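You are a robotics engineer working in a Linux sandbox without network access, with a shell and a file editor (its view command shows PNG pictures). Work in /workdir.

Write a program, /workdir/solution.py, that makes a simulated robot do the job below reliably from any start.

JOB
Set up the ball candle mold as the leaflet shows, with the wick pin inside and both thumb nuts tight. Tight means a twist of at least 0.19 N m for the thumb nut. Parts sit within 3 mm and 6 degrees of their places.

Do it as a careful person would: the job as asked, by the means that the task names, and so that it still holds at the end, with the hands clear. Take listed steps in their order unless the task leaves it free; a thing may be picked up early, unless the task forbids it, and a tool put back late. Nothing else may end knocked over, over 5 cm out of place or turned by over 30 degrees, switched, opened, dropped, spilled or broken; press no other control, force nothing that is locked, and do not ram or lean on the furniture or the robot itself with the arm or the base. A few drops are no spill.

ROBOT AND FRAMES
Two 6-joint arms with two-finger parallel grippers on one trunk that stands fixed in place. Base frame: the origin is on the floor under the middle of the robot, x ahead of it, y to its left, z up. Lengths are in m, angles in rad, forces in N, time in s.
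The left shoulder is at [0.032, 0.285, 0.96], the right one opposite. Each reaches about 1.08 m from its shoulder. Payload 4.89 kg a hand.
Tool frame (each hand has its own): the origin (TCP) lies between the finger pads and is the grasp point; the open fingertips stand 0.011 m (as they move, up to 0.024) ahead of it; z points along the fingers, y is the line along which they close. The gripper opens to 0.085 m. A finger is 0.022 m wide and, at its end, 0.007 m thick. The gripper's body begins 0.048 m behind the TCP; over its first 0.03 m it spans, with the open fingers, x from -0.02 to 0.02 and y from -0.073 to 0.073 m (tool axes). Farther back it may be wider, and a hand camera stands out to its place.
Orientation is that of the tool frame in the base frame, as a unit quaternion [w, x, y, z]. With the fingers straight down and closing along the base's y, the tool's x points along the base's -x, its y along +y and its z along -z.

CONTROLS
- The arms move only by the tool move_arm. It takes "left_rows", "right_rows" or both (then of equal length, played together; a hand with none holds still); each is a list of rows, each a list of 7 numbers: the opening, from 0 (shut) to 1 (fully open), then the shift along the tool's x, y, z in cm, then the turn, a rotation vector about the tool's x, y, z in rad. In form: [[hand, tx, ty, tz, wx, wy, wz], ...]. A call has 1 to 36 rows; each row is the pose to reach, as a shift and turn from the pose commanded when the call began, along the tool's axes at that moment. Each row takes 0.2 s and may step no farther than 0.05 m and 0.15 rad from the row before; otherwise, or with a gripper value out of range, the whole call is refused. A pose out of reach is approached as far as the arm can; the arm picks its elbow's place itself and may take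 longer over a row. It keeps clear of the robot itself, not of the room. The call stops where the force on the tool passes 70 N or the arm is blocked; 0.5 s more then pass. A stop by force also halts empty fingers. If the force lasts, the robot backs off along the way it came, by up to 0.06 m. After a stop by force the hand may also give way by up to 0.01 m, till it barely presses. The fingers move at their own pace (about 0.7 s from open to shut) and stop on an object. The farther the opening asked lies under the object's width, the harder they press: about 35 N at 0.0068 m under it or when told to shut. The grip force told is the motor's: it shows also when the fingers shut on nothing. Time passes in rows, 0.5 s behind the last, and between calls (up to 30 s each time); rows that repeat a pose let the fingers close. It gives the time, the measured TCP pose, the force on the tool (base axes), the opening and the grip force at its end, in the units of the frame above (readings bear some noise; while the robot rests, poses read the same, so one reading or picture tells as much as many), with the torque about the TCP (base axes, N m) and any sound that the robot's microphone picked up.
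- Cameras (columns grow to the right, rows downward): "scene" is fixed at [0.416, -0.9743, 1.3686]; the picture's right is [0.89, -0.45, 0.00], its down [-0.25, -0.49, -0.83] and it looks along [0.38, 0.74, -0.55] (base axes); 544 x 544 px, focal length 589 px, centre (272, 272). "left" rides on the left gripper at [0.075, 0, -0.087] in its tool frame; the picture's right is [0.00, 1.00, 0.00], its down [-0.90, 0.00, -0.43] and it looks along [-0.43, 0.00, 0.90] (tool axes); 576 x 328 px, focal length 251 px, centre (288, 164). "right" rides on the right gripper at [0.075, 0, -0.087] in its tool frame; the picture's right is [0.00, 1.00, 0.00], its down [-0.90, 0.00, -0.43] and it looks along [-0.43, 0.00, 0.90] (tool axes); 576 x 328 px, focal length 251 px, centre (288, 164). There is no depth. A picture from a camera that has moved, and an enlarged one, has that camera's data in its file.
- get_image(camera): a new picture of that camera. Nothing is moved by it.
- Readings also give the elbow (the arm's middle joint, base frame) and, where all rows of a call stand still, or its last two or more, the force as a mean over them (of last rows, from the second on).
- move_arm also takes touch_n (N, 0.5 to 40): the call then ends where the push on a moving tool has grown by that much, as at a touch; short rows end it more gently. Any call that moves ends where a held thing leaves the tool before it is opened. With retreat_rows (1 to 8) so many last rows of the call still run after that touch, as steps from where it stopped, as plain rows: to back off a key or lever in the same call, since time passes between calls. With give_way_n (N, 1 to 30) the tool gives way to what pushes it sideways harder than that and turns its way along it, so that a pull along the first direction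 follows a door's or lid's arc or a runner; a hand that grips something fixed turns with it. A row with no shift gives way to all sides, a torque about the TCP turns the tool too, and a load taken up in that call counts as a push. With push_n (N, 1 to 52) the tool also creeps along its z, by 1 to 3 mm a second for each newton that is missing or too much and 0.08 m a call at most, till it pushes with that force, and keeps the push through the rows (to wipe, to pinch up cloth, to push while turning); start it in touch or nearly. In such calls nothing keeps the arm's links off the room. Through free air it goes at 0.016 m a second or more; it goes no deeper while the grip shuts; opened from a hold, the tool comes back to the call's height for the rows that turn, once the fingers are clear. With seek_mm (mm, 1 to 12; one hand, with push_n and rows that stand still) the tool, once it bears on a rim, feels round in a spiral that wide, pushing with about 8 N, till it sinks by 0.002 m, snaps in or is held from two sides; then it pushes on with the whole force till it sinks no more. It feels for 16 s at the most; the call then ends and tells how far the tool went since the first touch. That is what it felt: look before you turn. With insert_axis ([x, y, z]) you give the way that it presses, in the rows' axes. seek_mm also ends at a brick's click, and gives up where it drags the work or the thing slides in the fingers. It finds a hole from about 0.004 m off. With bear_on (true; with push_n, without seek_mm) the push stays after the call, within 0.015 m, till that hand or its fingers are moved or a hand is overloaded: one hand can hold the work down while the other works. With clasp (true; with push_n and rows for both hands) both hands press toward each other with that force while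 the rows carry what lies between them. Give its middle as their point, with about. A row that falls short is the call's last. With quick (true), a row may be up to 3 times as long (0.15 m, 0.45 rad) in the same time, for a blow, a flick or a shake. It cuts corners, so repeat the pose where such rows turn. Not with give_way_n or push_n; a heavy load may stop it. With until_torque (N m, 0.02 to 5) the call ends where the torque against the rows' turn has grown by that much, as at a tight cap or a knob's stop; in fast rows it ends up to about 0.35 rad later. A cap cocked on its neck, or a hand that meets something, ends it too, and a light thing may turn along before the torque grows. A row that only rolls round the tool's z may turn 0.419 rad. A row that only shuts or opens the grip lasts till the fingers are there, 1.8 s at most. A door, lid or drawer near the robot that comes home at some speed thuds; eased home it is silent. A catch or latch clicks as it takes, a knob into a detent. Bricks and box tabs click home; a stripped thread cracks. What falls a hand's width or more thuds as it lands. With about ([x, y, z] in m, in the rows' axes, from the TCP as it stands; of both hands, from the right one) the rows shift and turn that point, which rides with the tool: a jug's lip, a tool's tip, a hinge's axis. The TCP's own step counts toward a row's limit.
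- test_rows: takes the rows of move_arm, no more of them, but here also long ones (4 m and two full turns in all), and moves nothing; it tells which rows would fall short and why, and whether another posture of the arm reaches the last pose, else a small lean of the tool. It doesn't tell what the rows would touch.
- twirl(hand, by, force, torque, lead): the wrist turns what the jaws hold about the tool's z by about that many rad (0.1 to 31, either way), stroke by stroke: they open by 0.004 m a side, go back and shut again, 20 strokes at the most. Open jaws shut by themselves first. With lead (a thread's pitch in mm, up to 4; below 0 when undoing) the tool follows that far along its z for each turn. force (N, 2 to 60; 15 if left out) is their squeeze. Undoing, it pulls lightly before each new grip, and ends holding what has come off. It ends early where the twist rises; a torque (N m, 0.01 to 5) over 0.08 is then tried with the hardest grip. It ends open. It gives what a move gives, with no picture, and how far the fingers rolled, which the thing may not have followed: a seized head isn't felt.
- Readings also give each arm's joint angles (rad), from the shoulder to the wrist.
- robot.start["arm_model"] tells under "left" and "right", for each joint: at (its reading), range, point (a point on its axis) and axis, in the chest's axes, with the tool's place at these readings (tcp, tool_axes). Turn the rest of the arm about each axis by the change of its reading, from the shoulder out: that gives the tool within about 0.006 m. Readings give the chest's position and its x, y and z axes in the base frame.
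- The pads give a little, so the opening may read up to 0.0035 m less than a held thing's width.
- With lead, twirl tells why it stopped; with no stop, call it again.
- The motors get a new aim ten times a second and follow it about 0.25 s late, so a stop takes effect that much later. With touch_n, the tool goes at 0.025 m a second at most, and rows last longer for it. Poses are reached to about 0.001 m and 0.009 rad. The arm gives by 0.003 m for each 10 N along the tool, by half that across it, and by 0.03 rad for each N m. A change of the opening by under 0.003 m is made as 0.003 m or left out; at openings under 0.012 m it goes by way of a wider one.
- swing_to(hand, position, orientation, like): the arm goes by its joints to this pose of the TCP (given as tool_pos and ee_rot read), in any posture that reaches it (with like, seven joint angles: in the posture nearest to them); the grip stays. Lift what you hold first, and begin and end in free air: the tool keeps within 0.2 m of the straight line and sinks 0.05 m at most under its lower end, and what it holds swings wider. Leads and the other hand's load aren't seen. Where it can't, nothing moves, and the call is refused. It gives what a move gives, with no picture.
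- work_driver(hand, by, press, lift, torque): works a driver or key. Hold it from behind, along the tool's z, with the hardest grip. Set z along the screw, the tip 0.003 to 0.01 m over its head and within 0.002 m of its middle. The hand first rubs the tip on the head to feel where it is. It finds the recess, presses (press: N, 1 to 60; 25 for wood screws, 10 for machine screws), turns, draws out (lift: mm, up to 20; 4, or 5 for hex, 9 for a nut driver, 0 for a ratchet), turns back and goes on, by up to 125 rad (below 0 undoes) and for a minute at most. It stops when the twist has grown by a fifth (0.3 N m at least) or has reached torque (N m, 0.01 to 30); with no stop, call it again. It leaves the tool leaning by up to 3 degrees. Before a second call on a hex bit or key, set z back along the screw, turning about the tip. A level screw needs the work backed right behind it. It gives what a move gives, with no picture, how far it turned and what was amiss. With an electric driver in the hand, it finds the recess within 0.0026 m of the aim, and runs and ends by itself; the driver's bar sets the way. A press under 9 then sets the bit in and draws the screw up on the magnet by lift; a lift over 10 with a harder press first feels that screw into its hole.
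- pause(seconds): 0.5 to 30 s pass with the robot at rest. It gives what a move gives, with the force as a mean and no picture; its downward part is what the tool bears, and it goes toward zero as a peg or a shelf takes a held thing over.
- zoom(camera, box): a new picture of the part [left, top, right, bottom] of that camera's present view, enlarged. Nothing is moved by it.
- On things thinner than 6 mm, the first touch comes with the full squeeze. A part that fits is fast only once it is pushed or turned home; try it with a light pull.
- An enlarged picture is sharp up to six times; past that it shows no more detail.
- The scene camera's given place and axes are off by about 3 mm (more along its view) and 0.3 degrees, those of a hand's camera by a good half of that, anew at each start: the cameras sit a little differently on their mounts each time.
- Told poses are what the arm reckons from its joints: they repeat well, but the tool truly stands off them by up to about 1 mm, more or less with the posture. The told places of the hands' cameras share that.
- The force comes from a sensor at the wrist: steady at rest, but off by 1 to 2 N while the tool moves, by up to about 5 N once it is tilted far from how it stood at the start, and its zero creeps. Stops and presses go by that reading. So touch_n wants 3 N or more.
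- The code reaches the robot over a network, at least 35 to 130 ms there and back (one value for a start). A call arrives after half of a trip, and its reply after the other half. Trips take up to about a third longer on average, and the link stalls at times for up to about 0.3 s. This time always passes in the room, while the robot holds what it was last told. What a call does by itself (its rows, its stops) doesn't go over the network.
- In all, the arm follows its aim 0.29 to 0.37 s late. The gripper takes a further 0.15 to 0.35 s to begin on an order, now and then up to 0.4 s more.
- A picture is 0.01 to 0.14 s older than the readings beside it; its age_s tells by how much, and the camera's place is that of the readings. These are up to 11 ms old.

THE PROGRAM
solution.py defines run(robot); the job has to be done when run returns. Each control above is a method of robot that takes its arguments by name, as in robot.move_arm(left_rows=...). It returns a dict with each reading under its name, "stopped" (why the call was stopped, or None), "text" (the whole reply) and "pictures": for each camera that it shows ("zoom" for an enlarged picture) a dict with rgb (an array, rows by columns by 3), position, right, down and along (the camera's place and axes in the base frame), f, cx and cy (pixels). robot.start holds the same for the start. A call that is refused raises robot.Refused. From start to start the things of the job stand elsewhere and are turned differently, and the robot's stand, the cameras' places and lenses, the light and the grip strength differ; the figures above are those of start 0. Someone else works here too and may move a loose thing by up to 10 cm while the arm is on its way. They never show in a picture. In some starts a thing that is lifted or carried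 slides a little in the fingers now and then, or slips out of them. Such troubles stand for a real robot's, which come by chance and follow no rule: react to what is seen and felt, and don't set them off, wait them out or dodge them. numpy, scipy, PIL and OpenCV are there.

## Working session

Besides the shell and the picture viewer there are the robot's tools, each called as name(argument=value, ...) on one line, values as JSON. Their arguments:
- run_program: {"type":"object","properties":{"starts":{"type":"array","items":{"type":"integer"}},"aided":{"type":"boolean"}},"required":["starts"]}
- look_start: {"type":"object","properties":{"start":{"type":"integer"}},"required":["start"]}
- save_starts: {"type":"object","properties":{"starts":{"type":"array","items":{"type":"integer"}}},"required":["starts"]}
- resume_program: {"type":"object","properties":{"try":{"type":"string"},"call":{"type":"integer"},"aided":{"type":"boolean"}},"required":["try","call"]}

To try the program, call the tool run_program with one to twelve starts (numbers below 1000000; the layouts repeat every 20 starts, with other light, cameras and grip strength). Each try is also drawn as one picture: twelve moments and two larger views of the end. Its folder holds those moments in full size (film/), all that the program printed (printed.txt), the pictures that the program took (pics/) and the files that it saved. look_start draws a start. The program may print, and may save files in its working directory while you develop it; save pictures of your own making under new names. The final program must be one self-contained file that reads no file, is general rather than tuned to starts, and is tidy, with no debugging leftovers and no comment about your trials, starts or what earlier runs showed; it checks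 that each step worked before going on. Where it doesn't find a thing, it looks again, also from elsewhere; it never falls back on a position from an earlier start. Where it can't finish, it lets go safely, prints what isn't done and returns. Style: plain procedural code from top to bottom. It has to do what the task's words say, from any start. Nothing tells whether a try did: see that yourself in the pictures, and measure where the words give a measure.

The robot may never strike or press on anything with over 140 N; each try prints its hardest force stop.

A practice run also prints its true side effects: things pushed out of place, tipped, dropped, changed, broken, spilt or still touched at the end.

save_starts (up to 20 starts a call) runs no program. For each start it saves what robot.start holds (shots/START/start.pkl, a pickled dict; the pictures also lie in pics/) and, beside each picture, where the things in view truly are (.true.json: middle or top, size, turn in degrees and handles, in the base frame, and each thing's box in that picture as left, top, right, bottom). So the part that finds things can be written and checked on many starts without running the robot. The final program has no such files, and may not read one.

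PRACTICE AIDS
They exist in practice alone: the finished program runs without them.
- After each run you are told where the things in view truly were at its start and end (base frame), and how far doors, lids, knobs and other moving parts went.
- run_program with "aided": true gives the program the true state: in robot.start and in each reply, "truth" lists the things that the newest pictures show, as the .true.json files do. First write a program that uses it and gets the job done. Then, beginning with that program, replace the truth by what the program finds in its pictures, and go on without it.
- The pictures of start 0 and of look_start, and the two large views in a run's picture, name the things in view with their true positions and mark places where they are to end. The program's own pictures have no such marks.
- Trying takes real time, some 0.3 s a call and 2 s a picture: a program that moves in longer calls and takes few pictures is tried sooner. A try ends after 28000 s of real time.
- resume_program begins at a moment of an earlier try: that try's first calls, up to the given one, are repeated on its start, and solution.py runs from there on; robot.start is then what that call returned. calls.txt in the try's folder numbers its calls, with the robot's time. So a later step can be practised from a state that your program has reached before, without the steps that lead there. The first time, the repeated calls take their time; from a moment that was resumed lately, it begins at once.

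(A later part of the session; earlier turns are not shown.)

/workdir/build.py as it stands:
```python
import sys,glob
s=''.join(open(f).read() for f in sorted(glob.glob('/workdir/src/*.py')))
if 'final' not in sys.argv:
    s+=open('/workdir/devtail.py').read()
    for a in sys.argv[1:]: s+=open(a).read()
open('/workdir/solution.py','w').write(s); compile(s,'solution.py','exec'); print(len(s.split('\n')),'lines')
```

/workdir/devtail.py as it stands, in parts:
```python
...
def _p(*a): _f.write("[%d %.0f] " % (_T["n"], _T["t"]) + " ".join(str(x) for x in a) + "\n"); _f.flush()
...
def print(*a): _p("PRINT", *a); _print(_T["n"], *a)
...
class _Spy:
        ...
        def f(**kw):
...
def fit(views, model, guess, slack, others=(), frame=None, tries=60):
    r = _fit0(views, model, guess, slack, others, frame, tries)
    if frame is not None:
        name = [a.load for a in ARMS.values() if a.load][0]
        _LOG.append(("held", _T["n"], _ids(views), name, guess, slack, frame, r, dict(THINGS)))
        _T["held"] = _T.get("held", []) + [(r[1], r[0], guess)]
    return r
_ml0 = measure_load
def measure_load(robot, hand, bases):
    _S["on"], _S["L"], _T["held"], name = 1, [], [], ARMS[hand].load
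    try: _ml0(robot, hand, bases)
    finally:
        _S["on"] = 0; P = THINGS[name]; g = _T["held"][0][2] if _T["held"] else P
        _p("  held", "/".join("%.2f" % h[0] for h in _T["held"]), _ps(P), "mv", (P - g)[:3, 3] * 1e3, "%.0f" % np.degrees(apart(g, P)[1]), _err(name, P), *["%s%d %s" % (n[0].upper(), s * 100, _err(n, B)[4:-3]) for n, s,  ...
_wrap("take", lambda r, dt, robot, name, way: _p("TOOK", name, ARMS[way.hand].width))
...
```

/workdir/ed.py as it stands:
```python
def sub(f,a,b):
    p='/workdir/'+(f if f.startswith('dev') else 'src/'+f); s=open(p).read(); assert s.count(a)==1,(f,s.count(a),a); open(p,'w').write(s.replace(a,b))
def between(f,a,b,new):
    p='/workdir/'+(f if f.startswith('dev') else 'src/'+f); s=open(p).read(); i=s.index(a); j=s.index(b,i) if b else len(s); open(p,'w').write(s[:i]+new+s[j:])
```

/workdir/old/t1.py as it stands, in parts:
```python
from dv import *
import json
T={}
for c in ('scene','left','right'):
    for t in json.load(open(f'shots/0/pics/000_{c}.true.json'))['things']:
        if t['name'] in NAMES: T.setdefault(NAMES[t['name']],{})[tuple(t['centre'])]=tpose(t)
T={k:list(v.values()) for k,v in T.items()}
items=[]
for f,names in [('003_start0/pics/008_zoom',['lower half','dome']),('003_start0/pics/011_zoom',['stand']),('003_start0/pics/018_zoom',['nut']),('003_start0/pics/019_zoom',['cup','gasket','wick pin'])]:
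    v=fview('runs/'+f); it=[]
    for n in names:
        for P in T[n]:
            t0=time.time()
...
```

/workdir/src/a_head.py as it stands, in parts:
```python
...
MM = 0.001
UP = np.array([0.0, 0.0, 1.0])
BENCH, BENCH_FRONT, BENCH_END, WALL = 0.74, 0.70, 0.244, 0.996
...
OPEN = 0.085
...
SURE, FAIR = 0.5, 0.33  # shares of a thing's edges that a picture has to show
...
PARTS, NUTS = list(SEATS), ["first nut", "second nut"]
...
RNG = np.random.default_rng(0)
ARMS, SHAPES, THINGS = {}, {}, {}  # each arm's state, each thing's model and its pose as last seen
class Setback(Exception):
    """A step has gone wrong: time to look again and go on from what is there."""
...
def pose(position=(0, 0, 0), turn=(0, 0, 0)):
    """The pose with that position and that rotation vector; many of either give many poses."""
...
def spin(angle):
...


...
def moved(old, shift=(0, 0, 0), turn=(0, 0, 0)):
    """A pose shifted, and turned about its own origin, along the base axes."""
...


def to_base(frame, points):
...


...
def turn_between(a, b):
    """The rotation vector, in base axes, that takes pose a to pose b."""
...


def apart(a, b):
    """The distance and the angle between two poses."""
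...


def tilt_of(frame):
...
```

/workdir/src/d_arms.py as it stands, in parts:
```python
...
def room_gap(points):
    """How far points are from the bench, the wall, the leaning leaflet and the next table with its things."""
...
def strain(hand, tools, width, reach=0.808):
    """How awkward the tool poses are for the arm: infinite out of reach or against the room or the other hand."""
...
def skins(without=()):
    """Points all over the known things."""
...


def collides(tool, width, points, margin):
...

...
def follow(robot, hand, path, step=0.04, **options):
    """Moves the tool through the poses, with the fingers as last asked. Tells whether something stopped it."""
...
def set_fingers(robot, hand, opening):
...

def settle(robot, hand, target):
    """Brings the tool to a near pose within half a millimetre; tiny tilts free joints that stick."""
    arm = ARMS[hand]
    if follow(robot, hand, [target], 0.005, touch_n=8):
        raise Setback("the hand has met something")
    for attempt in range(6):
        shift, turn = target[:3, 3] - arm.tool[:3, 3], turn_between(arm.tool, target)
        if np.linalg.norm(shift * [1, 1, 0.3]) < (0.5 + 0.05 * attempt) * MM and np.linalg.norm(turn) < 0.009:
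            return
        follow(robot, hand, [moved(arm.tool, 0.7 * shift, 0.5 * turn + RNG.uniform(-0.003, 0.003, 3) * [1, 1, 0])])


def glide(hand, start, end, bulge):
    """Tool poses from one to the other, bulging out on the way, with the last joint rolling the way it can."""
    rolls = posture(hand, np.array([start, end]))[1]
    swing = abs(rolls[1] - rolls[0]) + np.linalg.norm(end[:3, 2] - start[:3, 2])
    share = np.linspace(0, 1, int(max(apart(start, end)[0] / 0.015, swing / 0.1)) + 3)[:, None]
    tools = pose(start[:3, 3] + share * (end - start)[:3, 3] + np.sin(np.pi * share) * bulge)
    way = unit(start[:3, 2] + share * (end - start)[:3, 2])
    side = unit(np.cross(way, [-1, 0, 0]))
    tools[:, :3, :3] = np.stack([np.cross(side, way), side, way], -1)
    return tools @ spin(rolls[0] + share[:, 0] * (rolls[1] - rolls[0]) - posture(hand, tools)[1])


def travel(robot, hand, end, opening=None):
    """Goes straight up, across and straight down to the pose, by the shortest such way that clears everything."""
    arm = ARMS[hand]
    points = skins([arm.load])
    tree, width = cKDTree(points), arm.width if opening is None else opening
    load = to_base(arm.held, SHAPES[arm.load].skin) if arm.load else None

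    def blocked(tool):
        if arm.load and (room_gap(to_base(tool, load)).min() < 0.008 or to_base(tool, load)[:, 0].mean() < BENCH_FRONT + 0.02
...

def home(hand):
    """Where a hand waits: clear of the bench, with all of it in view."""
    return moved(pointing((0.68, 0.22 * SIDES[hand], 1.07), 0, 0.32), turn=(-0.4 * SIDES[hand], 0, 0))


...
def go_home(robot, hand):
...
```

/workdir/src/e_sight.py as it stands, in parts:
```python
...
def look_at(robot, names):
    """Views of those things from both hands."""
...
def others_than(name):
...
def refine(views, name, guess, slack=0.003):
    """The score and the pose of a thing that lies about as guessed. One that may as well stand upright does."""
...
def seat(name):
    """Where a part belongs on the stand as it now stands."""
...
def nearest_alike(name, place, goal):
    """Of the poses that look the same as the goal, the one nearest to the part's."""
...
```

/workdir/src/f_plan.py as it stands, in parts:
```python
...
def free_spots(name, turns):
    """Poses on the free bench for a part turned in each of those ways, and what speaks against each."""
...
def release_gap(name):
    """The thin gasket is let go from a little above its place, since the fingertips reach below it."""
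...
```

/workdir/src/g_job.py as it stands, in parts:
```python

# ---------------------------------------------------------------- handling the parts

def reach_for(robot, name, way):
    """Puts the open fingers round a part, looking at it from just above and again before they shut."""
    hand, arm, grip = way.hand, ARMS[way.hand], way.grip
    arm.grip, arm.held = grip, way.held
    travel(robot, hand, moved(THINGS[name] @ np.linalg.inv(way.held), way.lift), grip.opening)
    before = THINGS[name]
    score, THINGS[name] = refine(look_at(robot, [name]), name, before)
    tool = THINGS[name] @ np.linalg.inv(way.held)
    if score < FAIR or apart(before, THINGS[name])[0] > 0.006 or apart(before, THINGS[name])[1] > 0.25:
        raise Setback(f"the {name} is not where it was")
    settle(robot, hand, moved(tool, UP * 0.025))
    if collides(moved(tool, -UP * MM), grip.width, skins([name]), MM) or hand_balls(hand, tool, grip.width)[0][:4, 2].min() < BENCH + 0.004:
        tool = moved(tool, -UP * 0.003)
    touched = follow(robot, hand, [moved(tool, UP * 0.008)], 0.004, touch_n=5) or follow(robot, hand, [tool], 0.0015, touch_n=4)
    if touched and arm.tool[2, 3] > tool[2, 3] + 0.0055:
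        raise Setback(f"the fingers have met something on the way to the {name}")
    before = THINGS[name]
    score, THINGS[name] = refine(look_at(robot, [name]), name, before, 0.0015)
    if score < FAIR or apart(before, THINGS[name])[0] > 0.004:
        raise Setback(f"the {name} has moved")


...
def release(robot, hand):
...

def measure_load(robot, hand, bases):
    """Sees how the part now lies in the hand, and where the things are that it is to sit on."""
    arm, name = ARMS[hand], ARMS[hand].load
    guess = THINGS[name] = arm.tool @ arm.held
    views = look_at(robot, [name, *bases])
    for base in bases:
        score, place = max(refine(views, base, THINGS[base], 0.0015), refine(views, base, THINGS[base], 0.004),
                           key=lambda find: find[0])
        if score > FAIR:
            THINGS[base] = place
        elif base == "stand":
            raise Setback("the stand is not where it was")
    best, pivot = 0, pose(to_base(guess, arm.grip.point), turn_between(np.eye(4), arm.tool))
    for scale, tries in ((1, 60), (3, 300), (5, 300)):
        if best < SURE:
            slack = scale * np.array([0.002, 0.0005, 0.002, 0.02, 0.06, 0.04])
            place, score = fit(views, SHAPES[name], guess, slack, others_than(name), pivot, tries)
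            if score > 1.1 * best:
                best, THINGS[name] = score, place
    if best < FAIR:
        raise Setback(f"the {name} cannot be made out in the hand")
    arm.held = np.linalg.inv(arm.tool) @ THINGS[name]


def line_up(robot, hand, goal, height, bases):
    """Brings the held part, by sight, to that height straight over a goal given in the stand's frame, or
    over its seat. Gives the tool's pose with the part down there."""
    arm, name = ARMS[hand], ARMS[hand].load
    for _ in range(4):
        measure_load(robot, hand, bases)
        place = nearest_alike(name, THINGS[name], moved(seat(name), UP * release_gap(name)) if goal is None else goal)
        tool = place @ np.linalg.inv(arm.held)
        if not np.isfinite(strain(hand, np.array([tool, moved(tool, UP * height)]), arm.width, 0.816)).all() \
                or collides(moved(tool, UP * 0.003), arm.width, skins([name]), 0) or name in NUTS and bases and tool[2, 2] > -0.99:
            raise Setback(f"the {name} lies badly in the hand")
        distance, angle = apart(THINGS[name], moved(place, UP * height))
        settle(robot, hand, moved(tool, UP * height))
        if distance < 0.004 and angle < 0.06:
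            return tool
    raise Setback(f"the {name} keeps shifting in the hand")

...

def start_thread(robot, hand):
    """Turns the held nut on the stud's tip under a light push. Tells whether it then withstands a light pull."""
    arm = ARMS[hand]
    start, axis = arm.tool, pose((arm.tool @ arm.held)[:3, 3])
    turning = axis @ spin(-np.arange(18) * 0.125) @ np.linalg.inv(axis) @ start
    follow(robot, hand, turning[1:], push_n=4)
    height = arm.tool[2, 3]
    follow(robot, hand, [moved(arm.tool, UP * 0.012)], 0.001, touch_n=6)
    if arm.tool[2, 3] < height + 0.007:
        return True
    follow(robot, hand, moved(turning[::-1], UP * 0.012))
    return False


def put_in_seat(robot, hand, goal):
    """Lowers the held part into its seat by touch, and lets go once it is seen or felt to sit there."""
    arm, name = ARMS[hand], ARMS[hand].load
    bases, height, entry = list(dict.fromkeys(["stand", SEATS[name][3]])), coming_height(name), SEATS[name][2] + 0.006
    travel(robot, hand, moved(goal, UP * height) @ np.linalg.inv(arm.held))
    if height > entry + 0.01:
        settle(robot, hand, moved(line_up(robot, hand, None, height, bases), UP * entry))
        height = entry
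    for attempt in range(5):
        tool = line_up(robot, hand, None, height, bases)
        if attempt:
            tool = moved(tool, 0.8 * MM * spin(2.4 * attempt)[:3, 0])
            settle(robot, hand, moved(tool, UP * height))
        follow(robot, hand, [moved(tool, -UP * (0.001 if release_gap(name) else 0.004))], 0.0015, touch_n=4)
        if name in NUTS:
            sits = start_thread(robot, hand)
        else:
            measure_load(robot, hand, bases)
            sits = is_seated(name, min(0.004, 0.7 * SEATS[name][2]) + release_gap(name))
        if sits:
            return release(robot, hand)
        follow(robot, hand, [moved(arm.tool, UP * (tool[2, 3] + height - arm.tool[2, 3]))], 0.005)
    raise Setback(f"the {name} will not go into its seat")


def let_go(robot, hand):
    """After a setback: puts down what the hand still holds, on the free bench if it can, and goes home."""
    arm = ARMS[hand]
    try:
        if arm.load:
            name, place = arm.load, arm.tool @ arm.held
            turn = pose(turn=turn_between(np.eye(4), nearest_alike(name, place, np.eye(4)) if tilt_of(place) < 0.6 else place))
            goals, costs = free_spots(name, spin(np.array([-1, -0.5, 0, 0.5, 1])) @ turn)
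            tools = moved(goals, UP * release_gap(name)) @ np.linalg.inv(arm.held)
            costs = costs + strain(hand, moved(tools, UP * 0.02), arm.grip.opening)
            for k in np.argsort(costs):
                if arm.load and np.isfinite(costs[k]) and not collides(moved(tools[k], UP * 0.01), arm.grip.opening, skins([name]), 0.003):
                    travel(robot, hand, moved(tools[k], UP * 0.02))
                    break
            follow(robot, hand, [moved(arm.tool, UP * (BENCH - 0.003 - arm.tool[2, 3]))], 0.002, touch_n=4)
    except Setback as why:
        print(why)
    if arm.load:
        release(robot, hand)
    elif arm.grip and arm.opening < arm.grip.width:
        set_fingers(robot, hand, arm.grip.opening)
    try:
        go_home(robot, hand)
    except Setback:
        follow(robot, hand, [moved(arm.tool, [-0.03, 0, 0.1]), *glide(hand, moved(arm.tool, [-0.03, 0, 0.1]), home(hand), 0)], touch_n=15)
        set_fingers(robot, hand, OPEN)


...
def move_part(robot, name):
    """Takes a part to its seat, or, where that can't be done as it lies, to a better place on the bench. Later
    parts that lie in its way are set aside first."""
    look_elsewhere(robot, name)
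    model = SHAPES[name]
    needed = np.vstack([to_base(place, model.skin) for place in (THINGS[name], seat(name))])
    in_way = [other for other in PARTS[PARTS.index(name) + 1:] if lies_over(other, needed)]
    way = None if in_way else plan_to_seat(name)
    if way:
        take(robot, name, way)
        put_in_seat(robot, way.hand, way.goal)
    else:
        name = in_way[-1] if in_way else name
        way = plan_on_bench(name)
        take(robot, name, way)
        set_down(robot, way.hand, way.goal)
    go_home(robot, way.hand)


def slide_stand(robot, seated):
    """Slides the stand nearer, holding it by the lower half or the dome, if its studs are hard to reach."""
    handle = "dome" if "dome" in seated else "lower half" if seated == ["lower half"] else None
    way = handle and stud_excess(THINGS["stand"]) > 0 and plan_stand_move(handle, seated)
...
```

```bash
cd /workdir && cp -r src old/src_ctx_a && python - <<'EOF'
from ed import *
between('d_arms.py','def settle(','def glide(','''def settle(robot, hand, target):
    """Brings the tool to a near pose within half a millimetre, unless it meets something on the way, and tells
    whether it did. Tiny tilts free joints that stick."""
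    arm = ARMS[hand]
    if follow(robot, hand, [target], 0.005, touch_n=6):
        return False
    for attempt in range(6):
        shift, turn = target[:3, 3] - arm.tool[:3, 3], turn_between(arm.tool, target)
        if np.linalg.norm(shift * [1, 1, 0.3]) < (0.5 + 0.05 * attempt) * MM and np.linalg.norm(turn) < 0.009:
            break
        follow(robot, hand, [moved(arm.tool, 0.7 * shift, 0.5 * turn + RNG.uniform(-0.003, 0.003, 3) * [1, 1, 0])])
    return True


''')
between('d_arms.py','def travel(','def home(','''def load_passes(arm, path, things):
    """Whether what the hand holds stays over the bench all along the path, and clear of the room and the things."""
    spots = to_base(arm.held, SHAPES[arm.load].skin) @ np.swapaxes(path[:, :3, :3], 1, 2) + path[:, None, :3, 3]
    gaps = np.minimum(room_gap(spots).min(1), spots[..., 0].mean(1) - BENCH_FRONT - 0.012)
    return spots[..., 2].min() > BENCH + 0.008 and gaps.min() > min(0.008, gaps[0] - MM, gaps[-1] - MM) \\
        and all(np.isinf(things.query(points, distance_upper_bound=0.009)[0]).all() for points in spots)


def way_across(hand, end, width):
    """The shortest clear path from somewhere straight above the tool to somewhere straight above the pose."""
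    arm = ARMS[hand]
    points = skins([arm.load])
    things = cKDTree(points)
    bulges = np.array([(0, 0, 0), (-0.03, 0, 0), (-0.06, 0, 0), (0, 0.04, 0), (0, -0.04, 0), (-0.04, 0.08, 0),
                       (0, 0, 0.03), (-0.04, 0, 0.06)])
    ways = [(rise, bulge) for rise in np.arange(0, 0.24, 0.008) for bulge in bulges]
    for rise, bulge in sorted(ways, key=lambda way: way[0] + np.linalg.norm(way[1])):
        height = min(arm.tool[2, 3], end[2, 3]) + rise
        path = glide(hand, *[moved(tool, UP * max(0, height - tool[2, 3])) for tool in (arm.tool, end)], bulge)
        if np.isfinite(strain(hand, path[1:], width, 0.816)).all() and (not arm.load or load_passes(arm, path, things)) \\
                and not any(collides(tool, width, points, 0.007) for tool in path):
            return path
    raise Setback("there is no clear way for the hand")


def travel(robot, hand, end, opening):
    """Takes the empty hand up, across and down to the pose, and its fingers to that opening on the way."""
    arm = ARMS[hand]
    path = way_across(hand, end, opening)
    if path[0, 2, 3] > arm.tool[2, 3] + 0.002:
        follow(robot, hand, path[:1], 0.01)
    arm.opening = opening
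    if follow(robot, hand, path[1:]) or apart(arm.tool, path[-1])[0] > 0.01:
        raise Setback("the hand has not arrived")
    if apart(path[-1], end)[0] > MM:
        follow(robot, hand, [end], 0.01)


''')
sub('g_job.py','''    settle(robot, hand, moved(tool, UP * 0.025))
    if collides''','''    if not settle(robot, hand, moved(tool, UP * 0.025)):
        raise Setback(f"the hand has met something over the {name}")
    if collides''')
between('g_job.py','def measure_load(','def start_thread(','''def measure_load(robot, hand, bases):
    """Sees how the part now lies in the hand, and where the things are that it is to sit on. Tells whether the part
    could be made out."""
    arm, name = ARMS[hand], ARMS[hand].load
    guess = THINGS[name] = arm.tool @ arm.held
    views = look_at(robot, [name, *bases])
    for base in bases:
        score, place = max(refine(views, base, THINGS[base], 0.0015), refine(views, base, THINGS[base], 0.004),
                           key=lambda find: find[0])
        if score > FAIR:
            THINGS[base] = place
        elif base == "stand":
            raise Setback("the stand is not where it was")
    best, pivot = FAIR / 1.1, pose(to_base(guess, arm.grip.point), turn_between(np.eye(4), arm.tool))
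    slips = [(0, 0, 1), (0, 0, 3)] + [(angle, sink, 2) for angle in (0, 0.15, -0.15, 0.3, -0.3, 0.5, -0.5)
                                      for sink in (0.003, 0.01)]
    for angle, sink, scale in slips:
        if best < SURE:
            start = moved(pivot @ pose(turn=(0, angle, 0)) @ np.linalg.inv(pivot) @ guess, -UP * sink)
            slack = scale * np.array([0.002, 0.0005, 0.002, 0.02, 0.06, 0.04])
            place, score = fit(views, SHAPES[name], start, slack, others_than(name), pivot, 60 * scale)
            if score > 1.1 * best:
                best, THINGS[name] = score, place
    arm.held = np.linalg.inv(arm.tool) @ THINGS[name]
    return best > FAIR


def carry(robot, hand, place):
    """Takes the held part to that pose, feeling its way. Where it meets something, it looks how the part now
    lies in the hand and goes on by another way."""
    arm = ARMS[hand]
    for _ in range(4):
        start, end = arm.tool, place @ np.linalg.inv(arm.held)
        path = way_across(hand, end, arm.width)
        if path[0, 2, 3] > start[2, 3] + 0.002 and follow(robot, hand, path[:1], 0.005, touch_n=10):
            raise Setback(f"the {arm.load} is held back")
        if not follow(robot, hand, path[1:], touch_n=6) and settle(robot, hand, end):
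            return
        follow(robot, hand, [moved(arm.tool, UP * 0.012)], 0.005, touch_n=10)
        measure_load(robot, hand, [])
    raise Setback(f"the {arm.load} keeps meeting something")


def line_up(robot, hand, goal, height, bases):
    """Brings the held part, by sight, to that height straight over the goal, or with none over its seat. Gives
    the tool's pose with the part down there."""
    arm, name = ARMS[hand], ARMS[hand].load
    for _ in range(5):
        if not measure_load(robot, hand, bases):
            raise Setback(f"the {name} cannot be made out in the hand")
        place = nearest_alike(name, THINGS[name], moved(seat(name), UP * release_gap(name)) if goal is None else goal)
        tool = place @ np.linalg.inv(arm.held)
        if not np.isfinite(strain(hand, np.array([tool, moved(tool, UP * height)]), arm.width, 0.816)).all() \\
                or collides(moved(tool, UP * 0.003), arm.width, skins([name]), 0) \\
                or name in NUTS and goal is None and tool[2, 2] > -0.99:
            raise Setback(f"the {name} lies badly in the hand")
        distance, angle = apart(THINGS[name], moved(place, UP * height))
        if settle(robot, hand, moved(tool, UP * height)) and distance < 0.004 and angle < 0.06:
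            return tool
    raise Setback(f"the {name} keeps shifting in the hand")


def set_down(robot, hand, goal):
    """Sets the held part down on the bench."""
    carry(robot, hand, moved(goal, UP * 0.02))
    tool = line_up(robot, hand, goal, 0.02, [])
    follow(robot, hand, [moved(tool, -UP * 0.004)], 0.0015, touch_n=4)
    release(robot, hand)


''')
sub('g_job.py','''    travel(robot, hand, moved(goal, UP * height) @ np.linalg.inv(arm.held))
''','''    carry(robot, hand, moved(goal, UP * height))
''')
between('g_job.py','def let_go(','# ------------------------------------------------------','''def spare_spot(hand):
    """A free place on the bench for what the hand holds, upright if it nearly is, that the hand can reach."""
    arm, name = ARMS[hand], ARMS[hand].load
    place = arm.tool @ arm.held
    turns = [nearest_alike(name, place, np.eye(4))] * (tilt_of(place) < 0.6) + [place]
    for turn in turns:
        goals, costs = free_spots(name, spin(np.array([-1, -0.5, 0, 0.5, 1])) @ pose(turn=turn_between(np.eye(4), turn)))
        goals = moved(goals, UP * release_gap(name))
        tools = goals @ np.linalg.inv(arm.held)
        costs = costs + strain(hand, moved(tools, UP * 0.02), arm.grip.opening)
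        for k in np.argsort(costs)[:np.isfinite(costs).sum()]:
            if not collides(moved(tools[k], UP * 0.01), arm.grip.opening, skins([name]), 0.003):
                return goals[k]
    raise Setback(f"there is no room for the {name}")


def let_go(robot, hand):
    """After a setback: puts down what the hand still holds, on the free bench if it can, and goes home."""
    arm = ARMS[hand]
    if arm.load:
        try:
            measure_load(robot, hand, [])
            carry(robot, hand, moved(spare_spot(hand), UP * 0.02))
            measure_load(robot, hand, [])
        except Setback as why:
            print(f"Setback: {why}")
    if arm.load:
        THINGS[arm.load], name, arm.load = arm.tool @ arm.held, arm.load, None
        lowest = to_base(THINGS[name], SHAPES[name].skin)[:, 2].min()
        follow(robot, hand, [moved(arm.tool, UP * (BENCH - 0.005 - lowest))], 0.002, touch_n=4)
        THINGS[name] = arm.tool @ arm.held
    if arm.grip and arm.opening < arm.grip.width:
        set_fingers(robot, hand, arm.grip.opening)
    try:
        go_home(robot, hand)
    except Setback:
        above = moved(arm.tool, [-0.03, 0, 0.1])
        follow(robot, hand, glide(hand, above, home(hand), 0), touch_n=15)
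        set_fingers(robot, hand, OPEN)


''')
sub('g_job.py','''    go_home(robot, way.hand)
    return "torque asked for" in (reply["stopped"] or "") and rolled < 2 and THINGS[name][2, 3] < BENCH + 0.0575
''','''    go_home(robot, way.hand)
    is_tight = "torque asked for" in (reply["stopped"] or "") and rolled < 2
    if is_tight and THINGS[name][2, 3] > BENCH + 0.0575:
        raise Setback(f"the {name} has seized before it is down")
    return is_tight
''')
sub('g_job.py','''    score, THINGS[name] = refine(look_at(robot, [name]), name, before)
    tool''','''    views = look_at(robot, [name])
    score, THINGS[name] = refine(views, name, before)
    if score < SURE:
        score, THINGS[name] = max((score * 1.1, THINGS[name]), refine(views, name, before, 0.008), key=lambda find: find[0])
    tool''')
sub('devtail.py','''    try: _ml0(robot, hand, bases)
''','''    try: return _ml0(robot, hand, bases)
''')
sub('devtail.py','''"/".join("%.2f" % h[0] for h in _T["held"])''','''"%.2f/%.2f(%d)" % (_T["held"][0][0], max(h[0] for h in _T["held"]), len(_T["held"])) if _T["held"] else ""''')
EOF
cat > inject.py <<'EOF'

# ---- practice only: drop each part once at a random moment of its carry; the nuts are not run down
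import os as _os
_R = np.random.default_rng(int.from_bytes(_os.urandom(4), "little")); _I = {"left": {n: 1 for n in PARTS}, "at": None}
_carry0 = carry
def carry(robot, hand, place):
    name = ARMS[hand].load
    if _I["left"].get(name) and _R.random() < 0.8:
        _I["left"][name] -= 1; _I["at"] = "lift" if _R.random() < 0.5 else "glide"
    _I["k"] = 0
    try: return _carry0(robot, hand, place)
    finally: _I["at"] = None
def _fault(s, name, kw):
    if name == "move_arm" and _I["at"]:
        if (_I["at"] == "lift" and kw.get("touch_n") == 10) or kw.get("touch_n") == 6:
            key = "left_rows" if "left_rows" in kw else "right_rows"; rows = kw[key]; k = int(_R.integers(len(rows) // 3 if _I["at"] == "lift" else 0, len(rows))) + 1
            _I["at"] = None; r = s.r.move_arm(**dict(kw, **{key: rows[:k]})); _T["n"] += 1
            w = r[key[:-4] + "opening"]; _p("INJECT at", r[key[:-4] + "tool_pos"])
            s.r.move_arm(**{key: [[min(1, (w + 0.01) / OPEN), 0, 0, 0, 0, 0, 0]]}); _T["n"] += 1
            return {key: [[rows[0][0], 0, 0, 0, 0, 0, 0]]}
    return kw
def tighten(robot, name):
    return True
_is_seated0 = is_seated
EOF
python build.py inject.py
```

```text
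1474 lines
```

```bash
cd /workdir && grep -n "def carry\|def way_across\|def spare_spot\|travel(" src/*.py | cut -c1-150; cat t1.py | head -30
```

```text
src/d_arms.py:131:def way_across(hand, end, width):
src/d_arms.py:148:def travel(robot, hand, end, opening):
src/d_arms.py:173:        travel(robot, hand, home(hand), OPEN)
src/e_sight.py:99:                travel(robot, hand, pointing((x, np.mean(region), 0.98), heading, 0.1), OPEN)
src/e_sight.py:170:            travel(robot, hand, pointing((0.8, -0.03, 0.93), heading * SIDES[hand], 0), OPEN)
src/g_job.py:9:    travel(robot, hand, moved(THINGS[name] @ np.linalg.inv(way.held), way.lift), grip.opening)
src/g_job.py:75:def carry(robot, hand, place):
src/g_job.py:157:def spare_spot(hand):
import glob,pickle,time,json
for f in sorted(glob.glob('/workdir/src/*.py')): exec(open(f).read())
np.set_printoptions(precision=3,suppress=True,linewidth=170)
SHAPES.update(make_shapes())
for h in SIDES: ARMS[h]=SimpleNamespace(offset=np.zeros(3),tool=home(h),load=None,width=OPEN,opening=OPEN)
L=pickle.load(open('runs/011_start15/log.pkl','rb'))
for e in L[1::9]:
    r=e['r']
    if 'left_ee_rot' in r:
        note(r)
        for h in SIDES:
            s,roll,_=posture(h,ARMS[h].tool); q=r[h+'_joint angles']; print(h,'%.3f %.3f'%(s,roll),'%.3f'%np.sqrt(.425**2+.3922**2+2*.425*.3922*np.cos(q[3])),q[6])
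for h in SIDES: ARMS[h].tool=home(h)
N={'mold stand':'stand','lower mold half':'lower half','wick pin':'wick pin','red gasket':'gasket','domed mold half':'dome','yellow pouring cup':'cup'}
def layout(s):
    THINGS.clear(); nuts=[]
    for c in ['scene','left','right']:
        for t in json.load(open(f'shots/{s}/pics/000_{c}.true.json'))['things']:
            P=pose([*t['centre'][:2],t['foot_top_z'][0]],[0,0,np.radians(t['yaw'])])
            if t['name'] in N: THINGS[N[t['name']]]=P
    g=THINGS['gasket']; g=nearest_alike('gasket',np.eye(4),g); B=g@pose((0,0.029,0)); B[2,3]=BENCH; THINGS['board']=B
    THINGS['first nut']=B@pose((-0.075,0.0485,0.005)); THINGS['second nut']=B@pose((-0.033,0.0485,0.005))
    st=THINGS['stand']; THINGS['stand']=st@spin(np.pi*(st[1,0]<0))
def d(P): return '(%.3f %.3f h%.0f l%.0f)'%(P[0,3],P[1,3],np.degrees(np.arctan2(-P[1,0],-P[0,0])),180-np.degrees(tilt_of(P)))
if __name__=='__main__':
  for s in range(20):
    layout(s); out=[]; t0=time.time()
    for name in PARTS:
        w=plan_to_seat(name)
        out.append('%s %.1f l%.0f'%(w.hand[0],w.cost,180-np.degrees(tilt_of(w.goal@np.linalg.inv(w.held)))) if w else 'NONE '+name)
```

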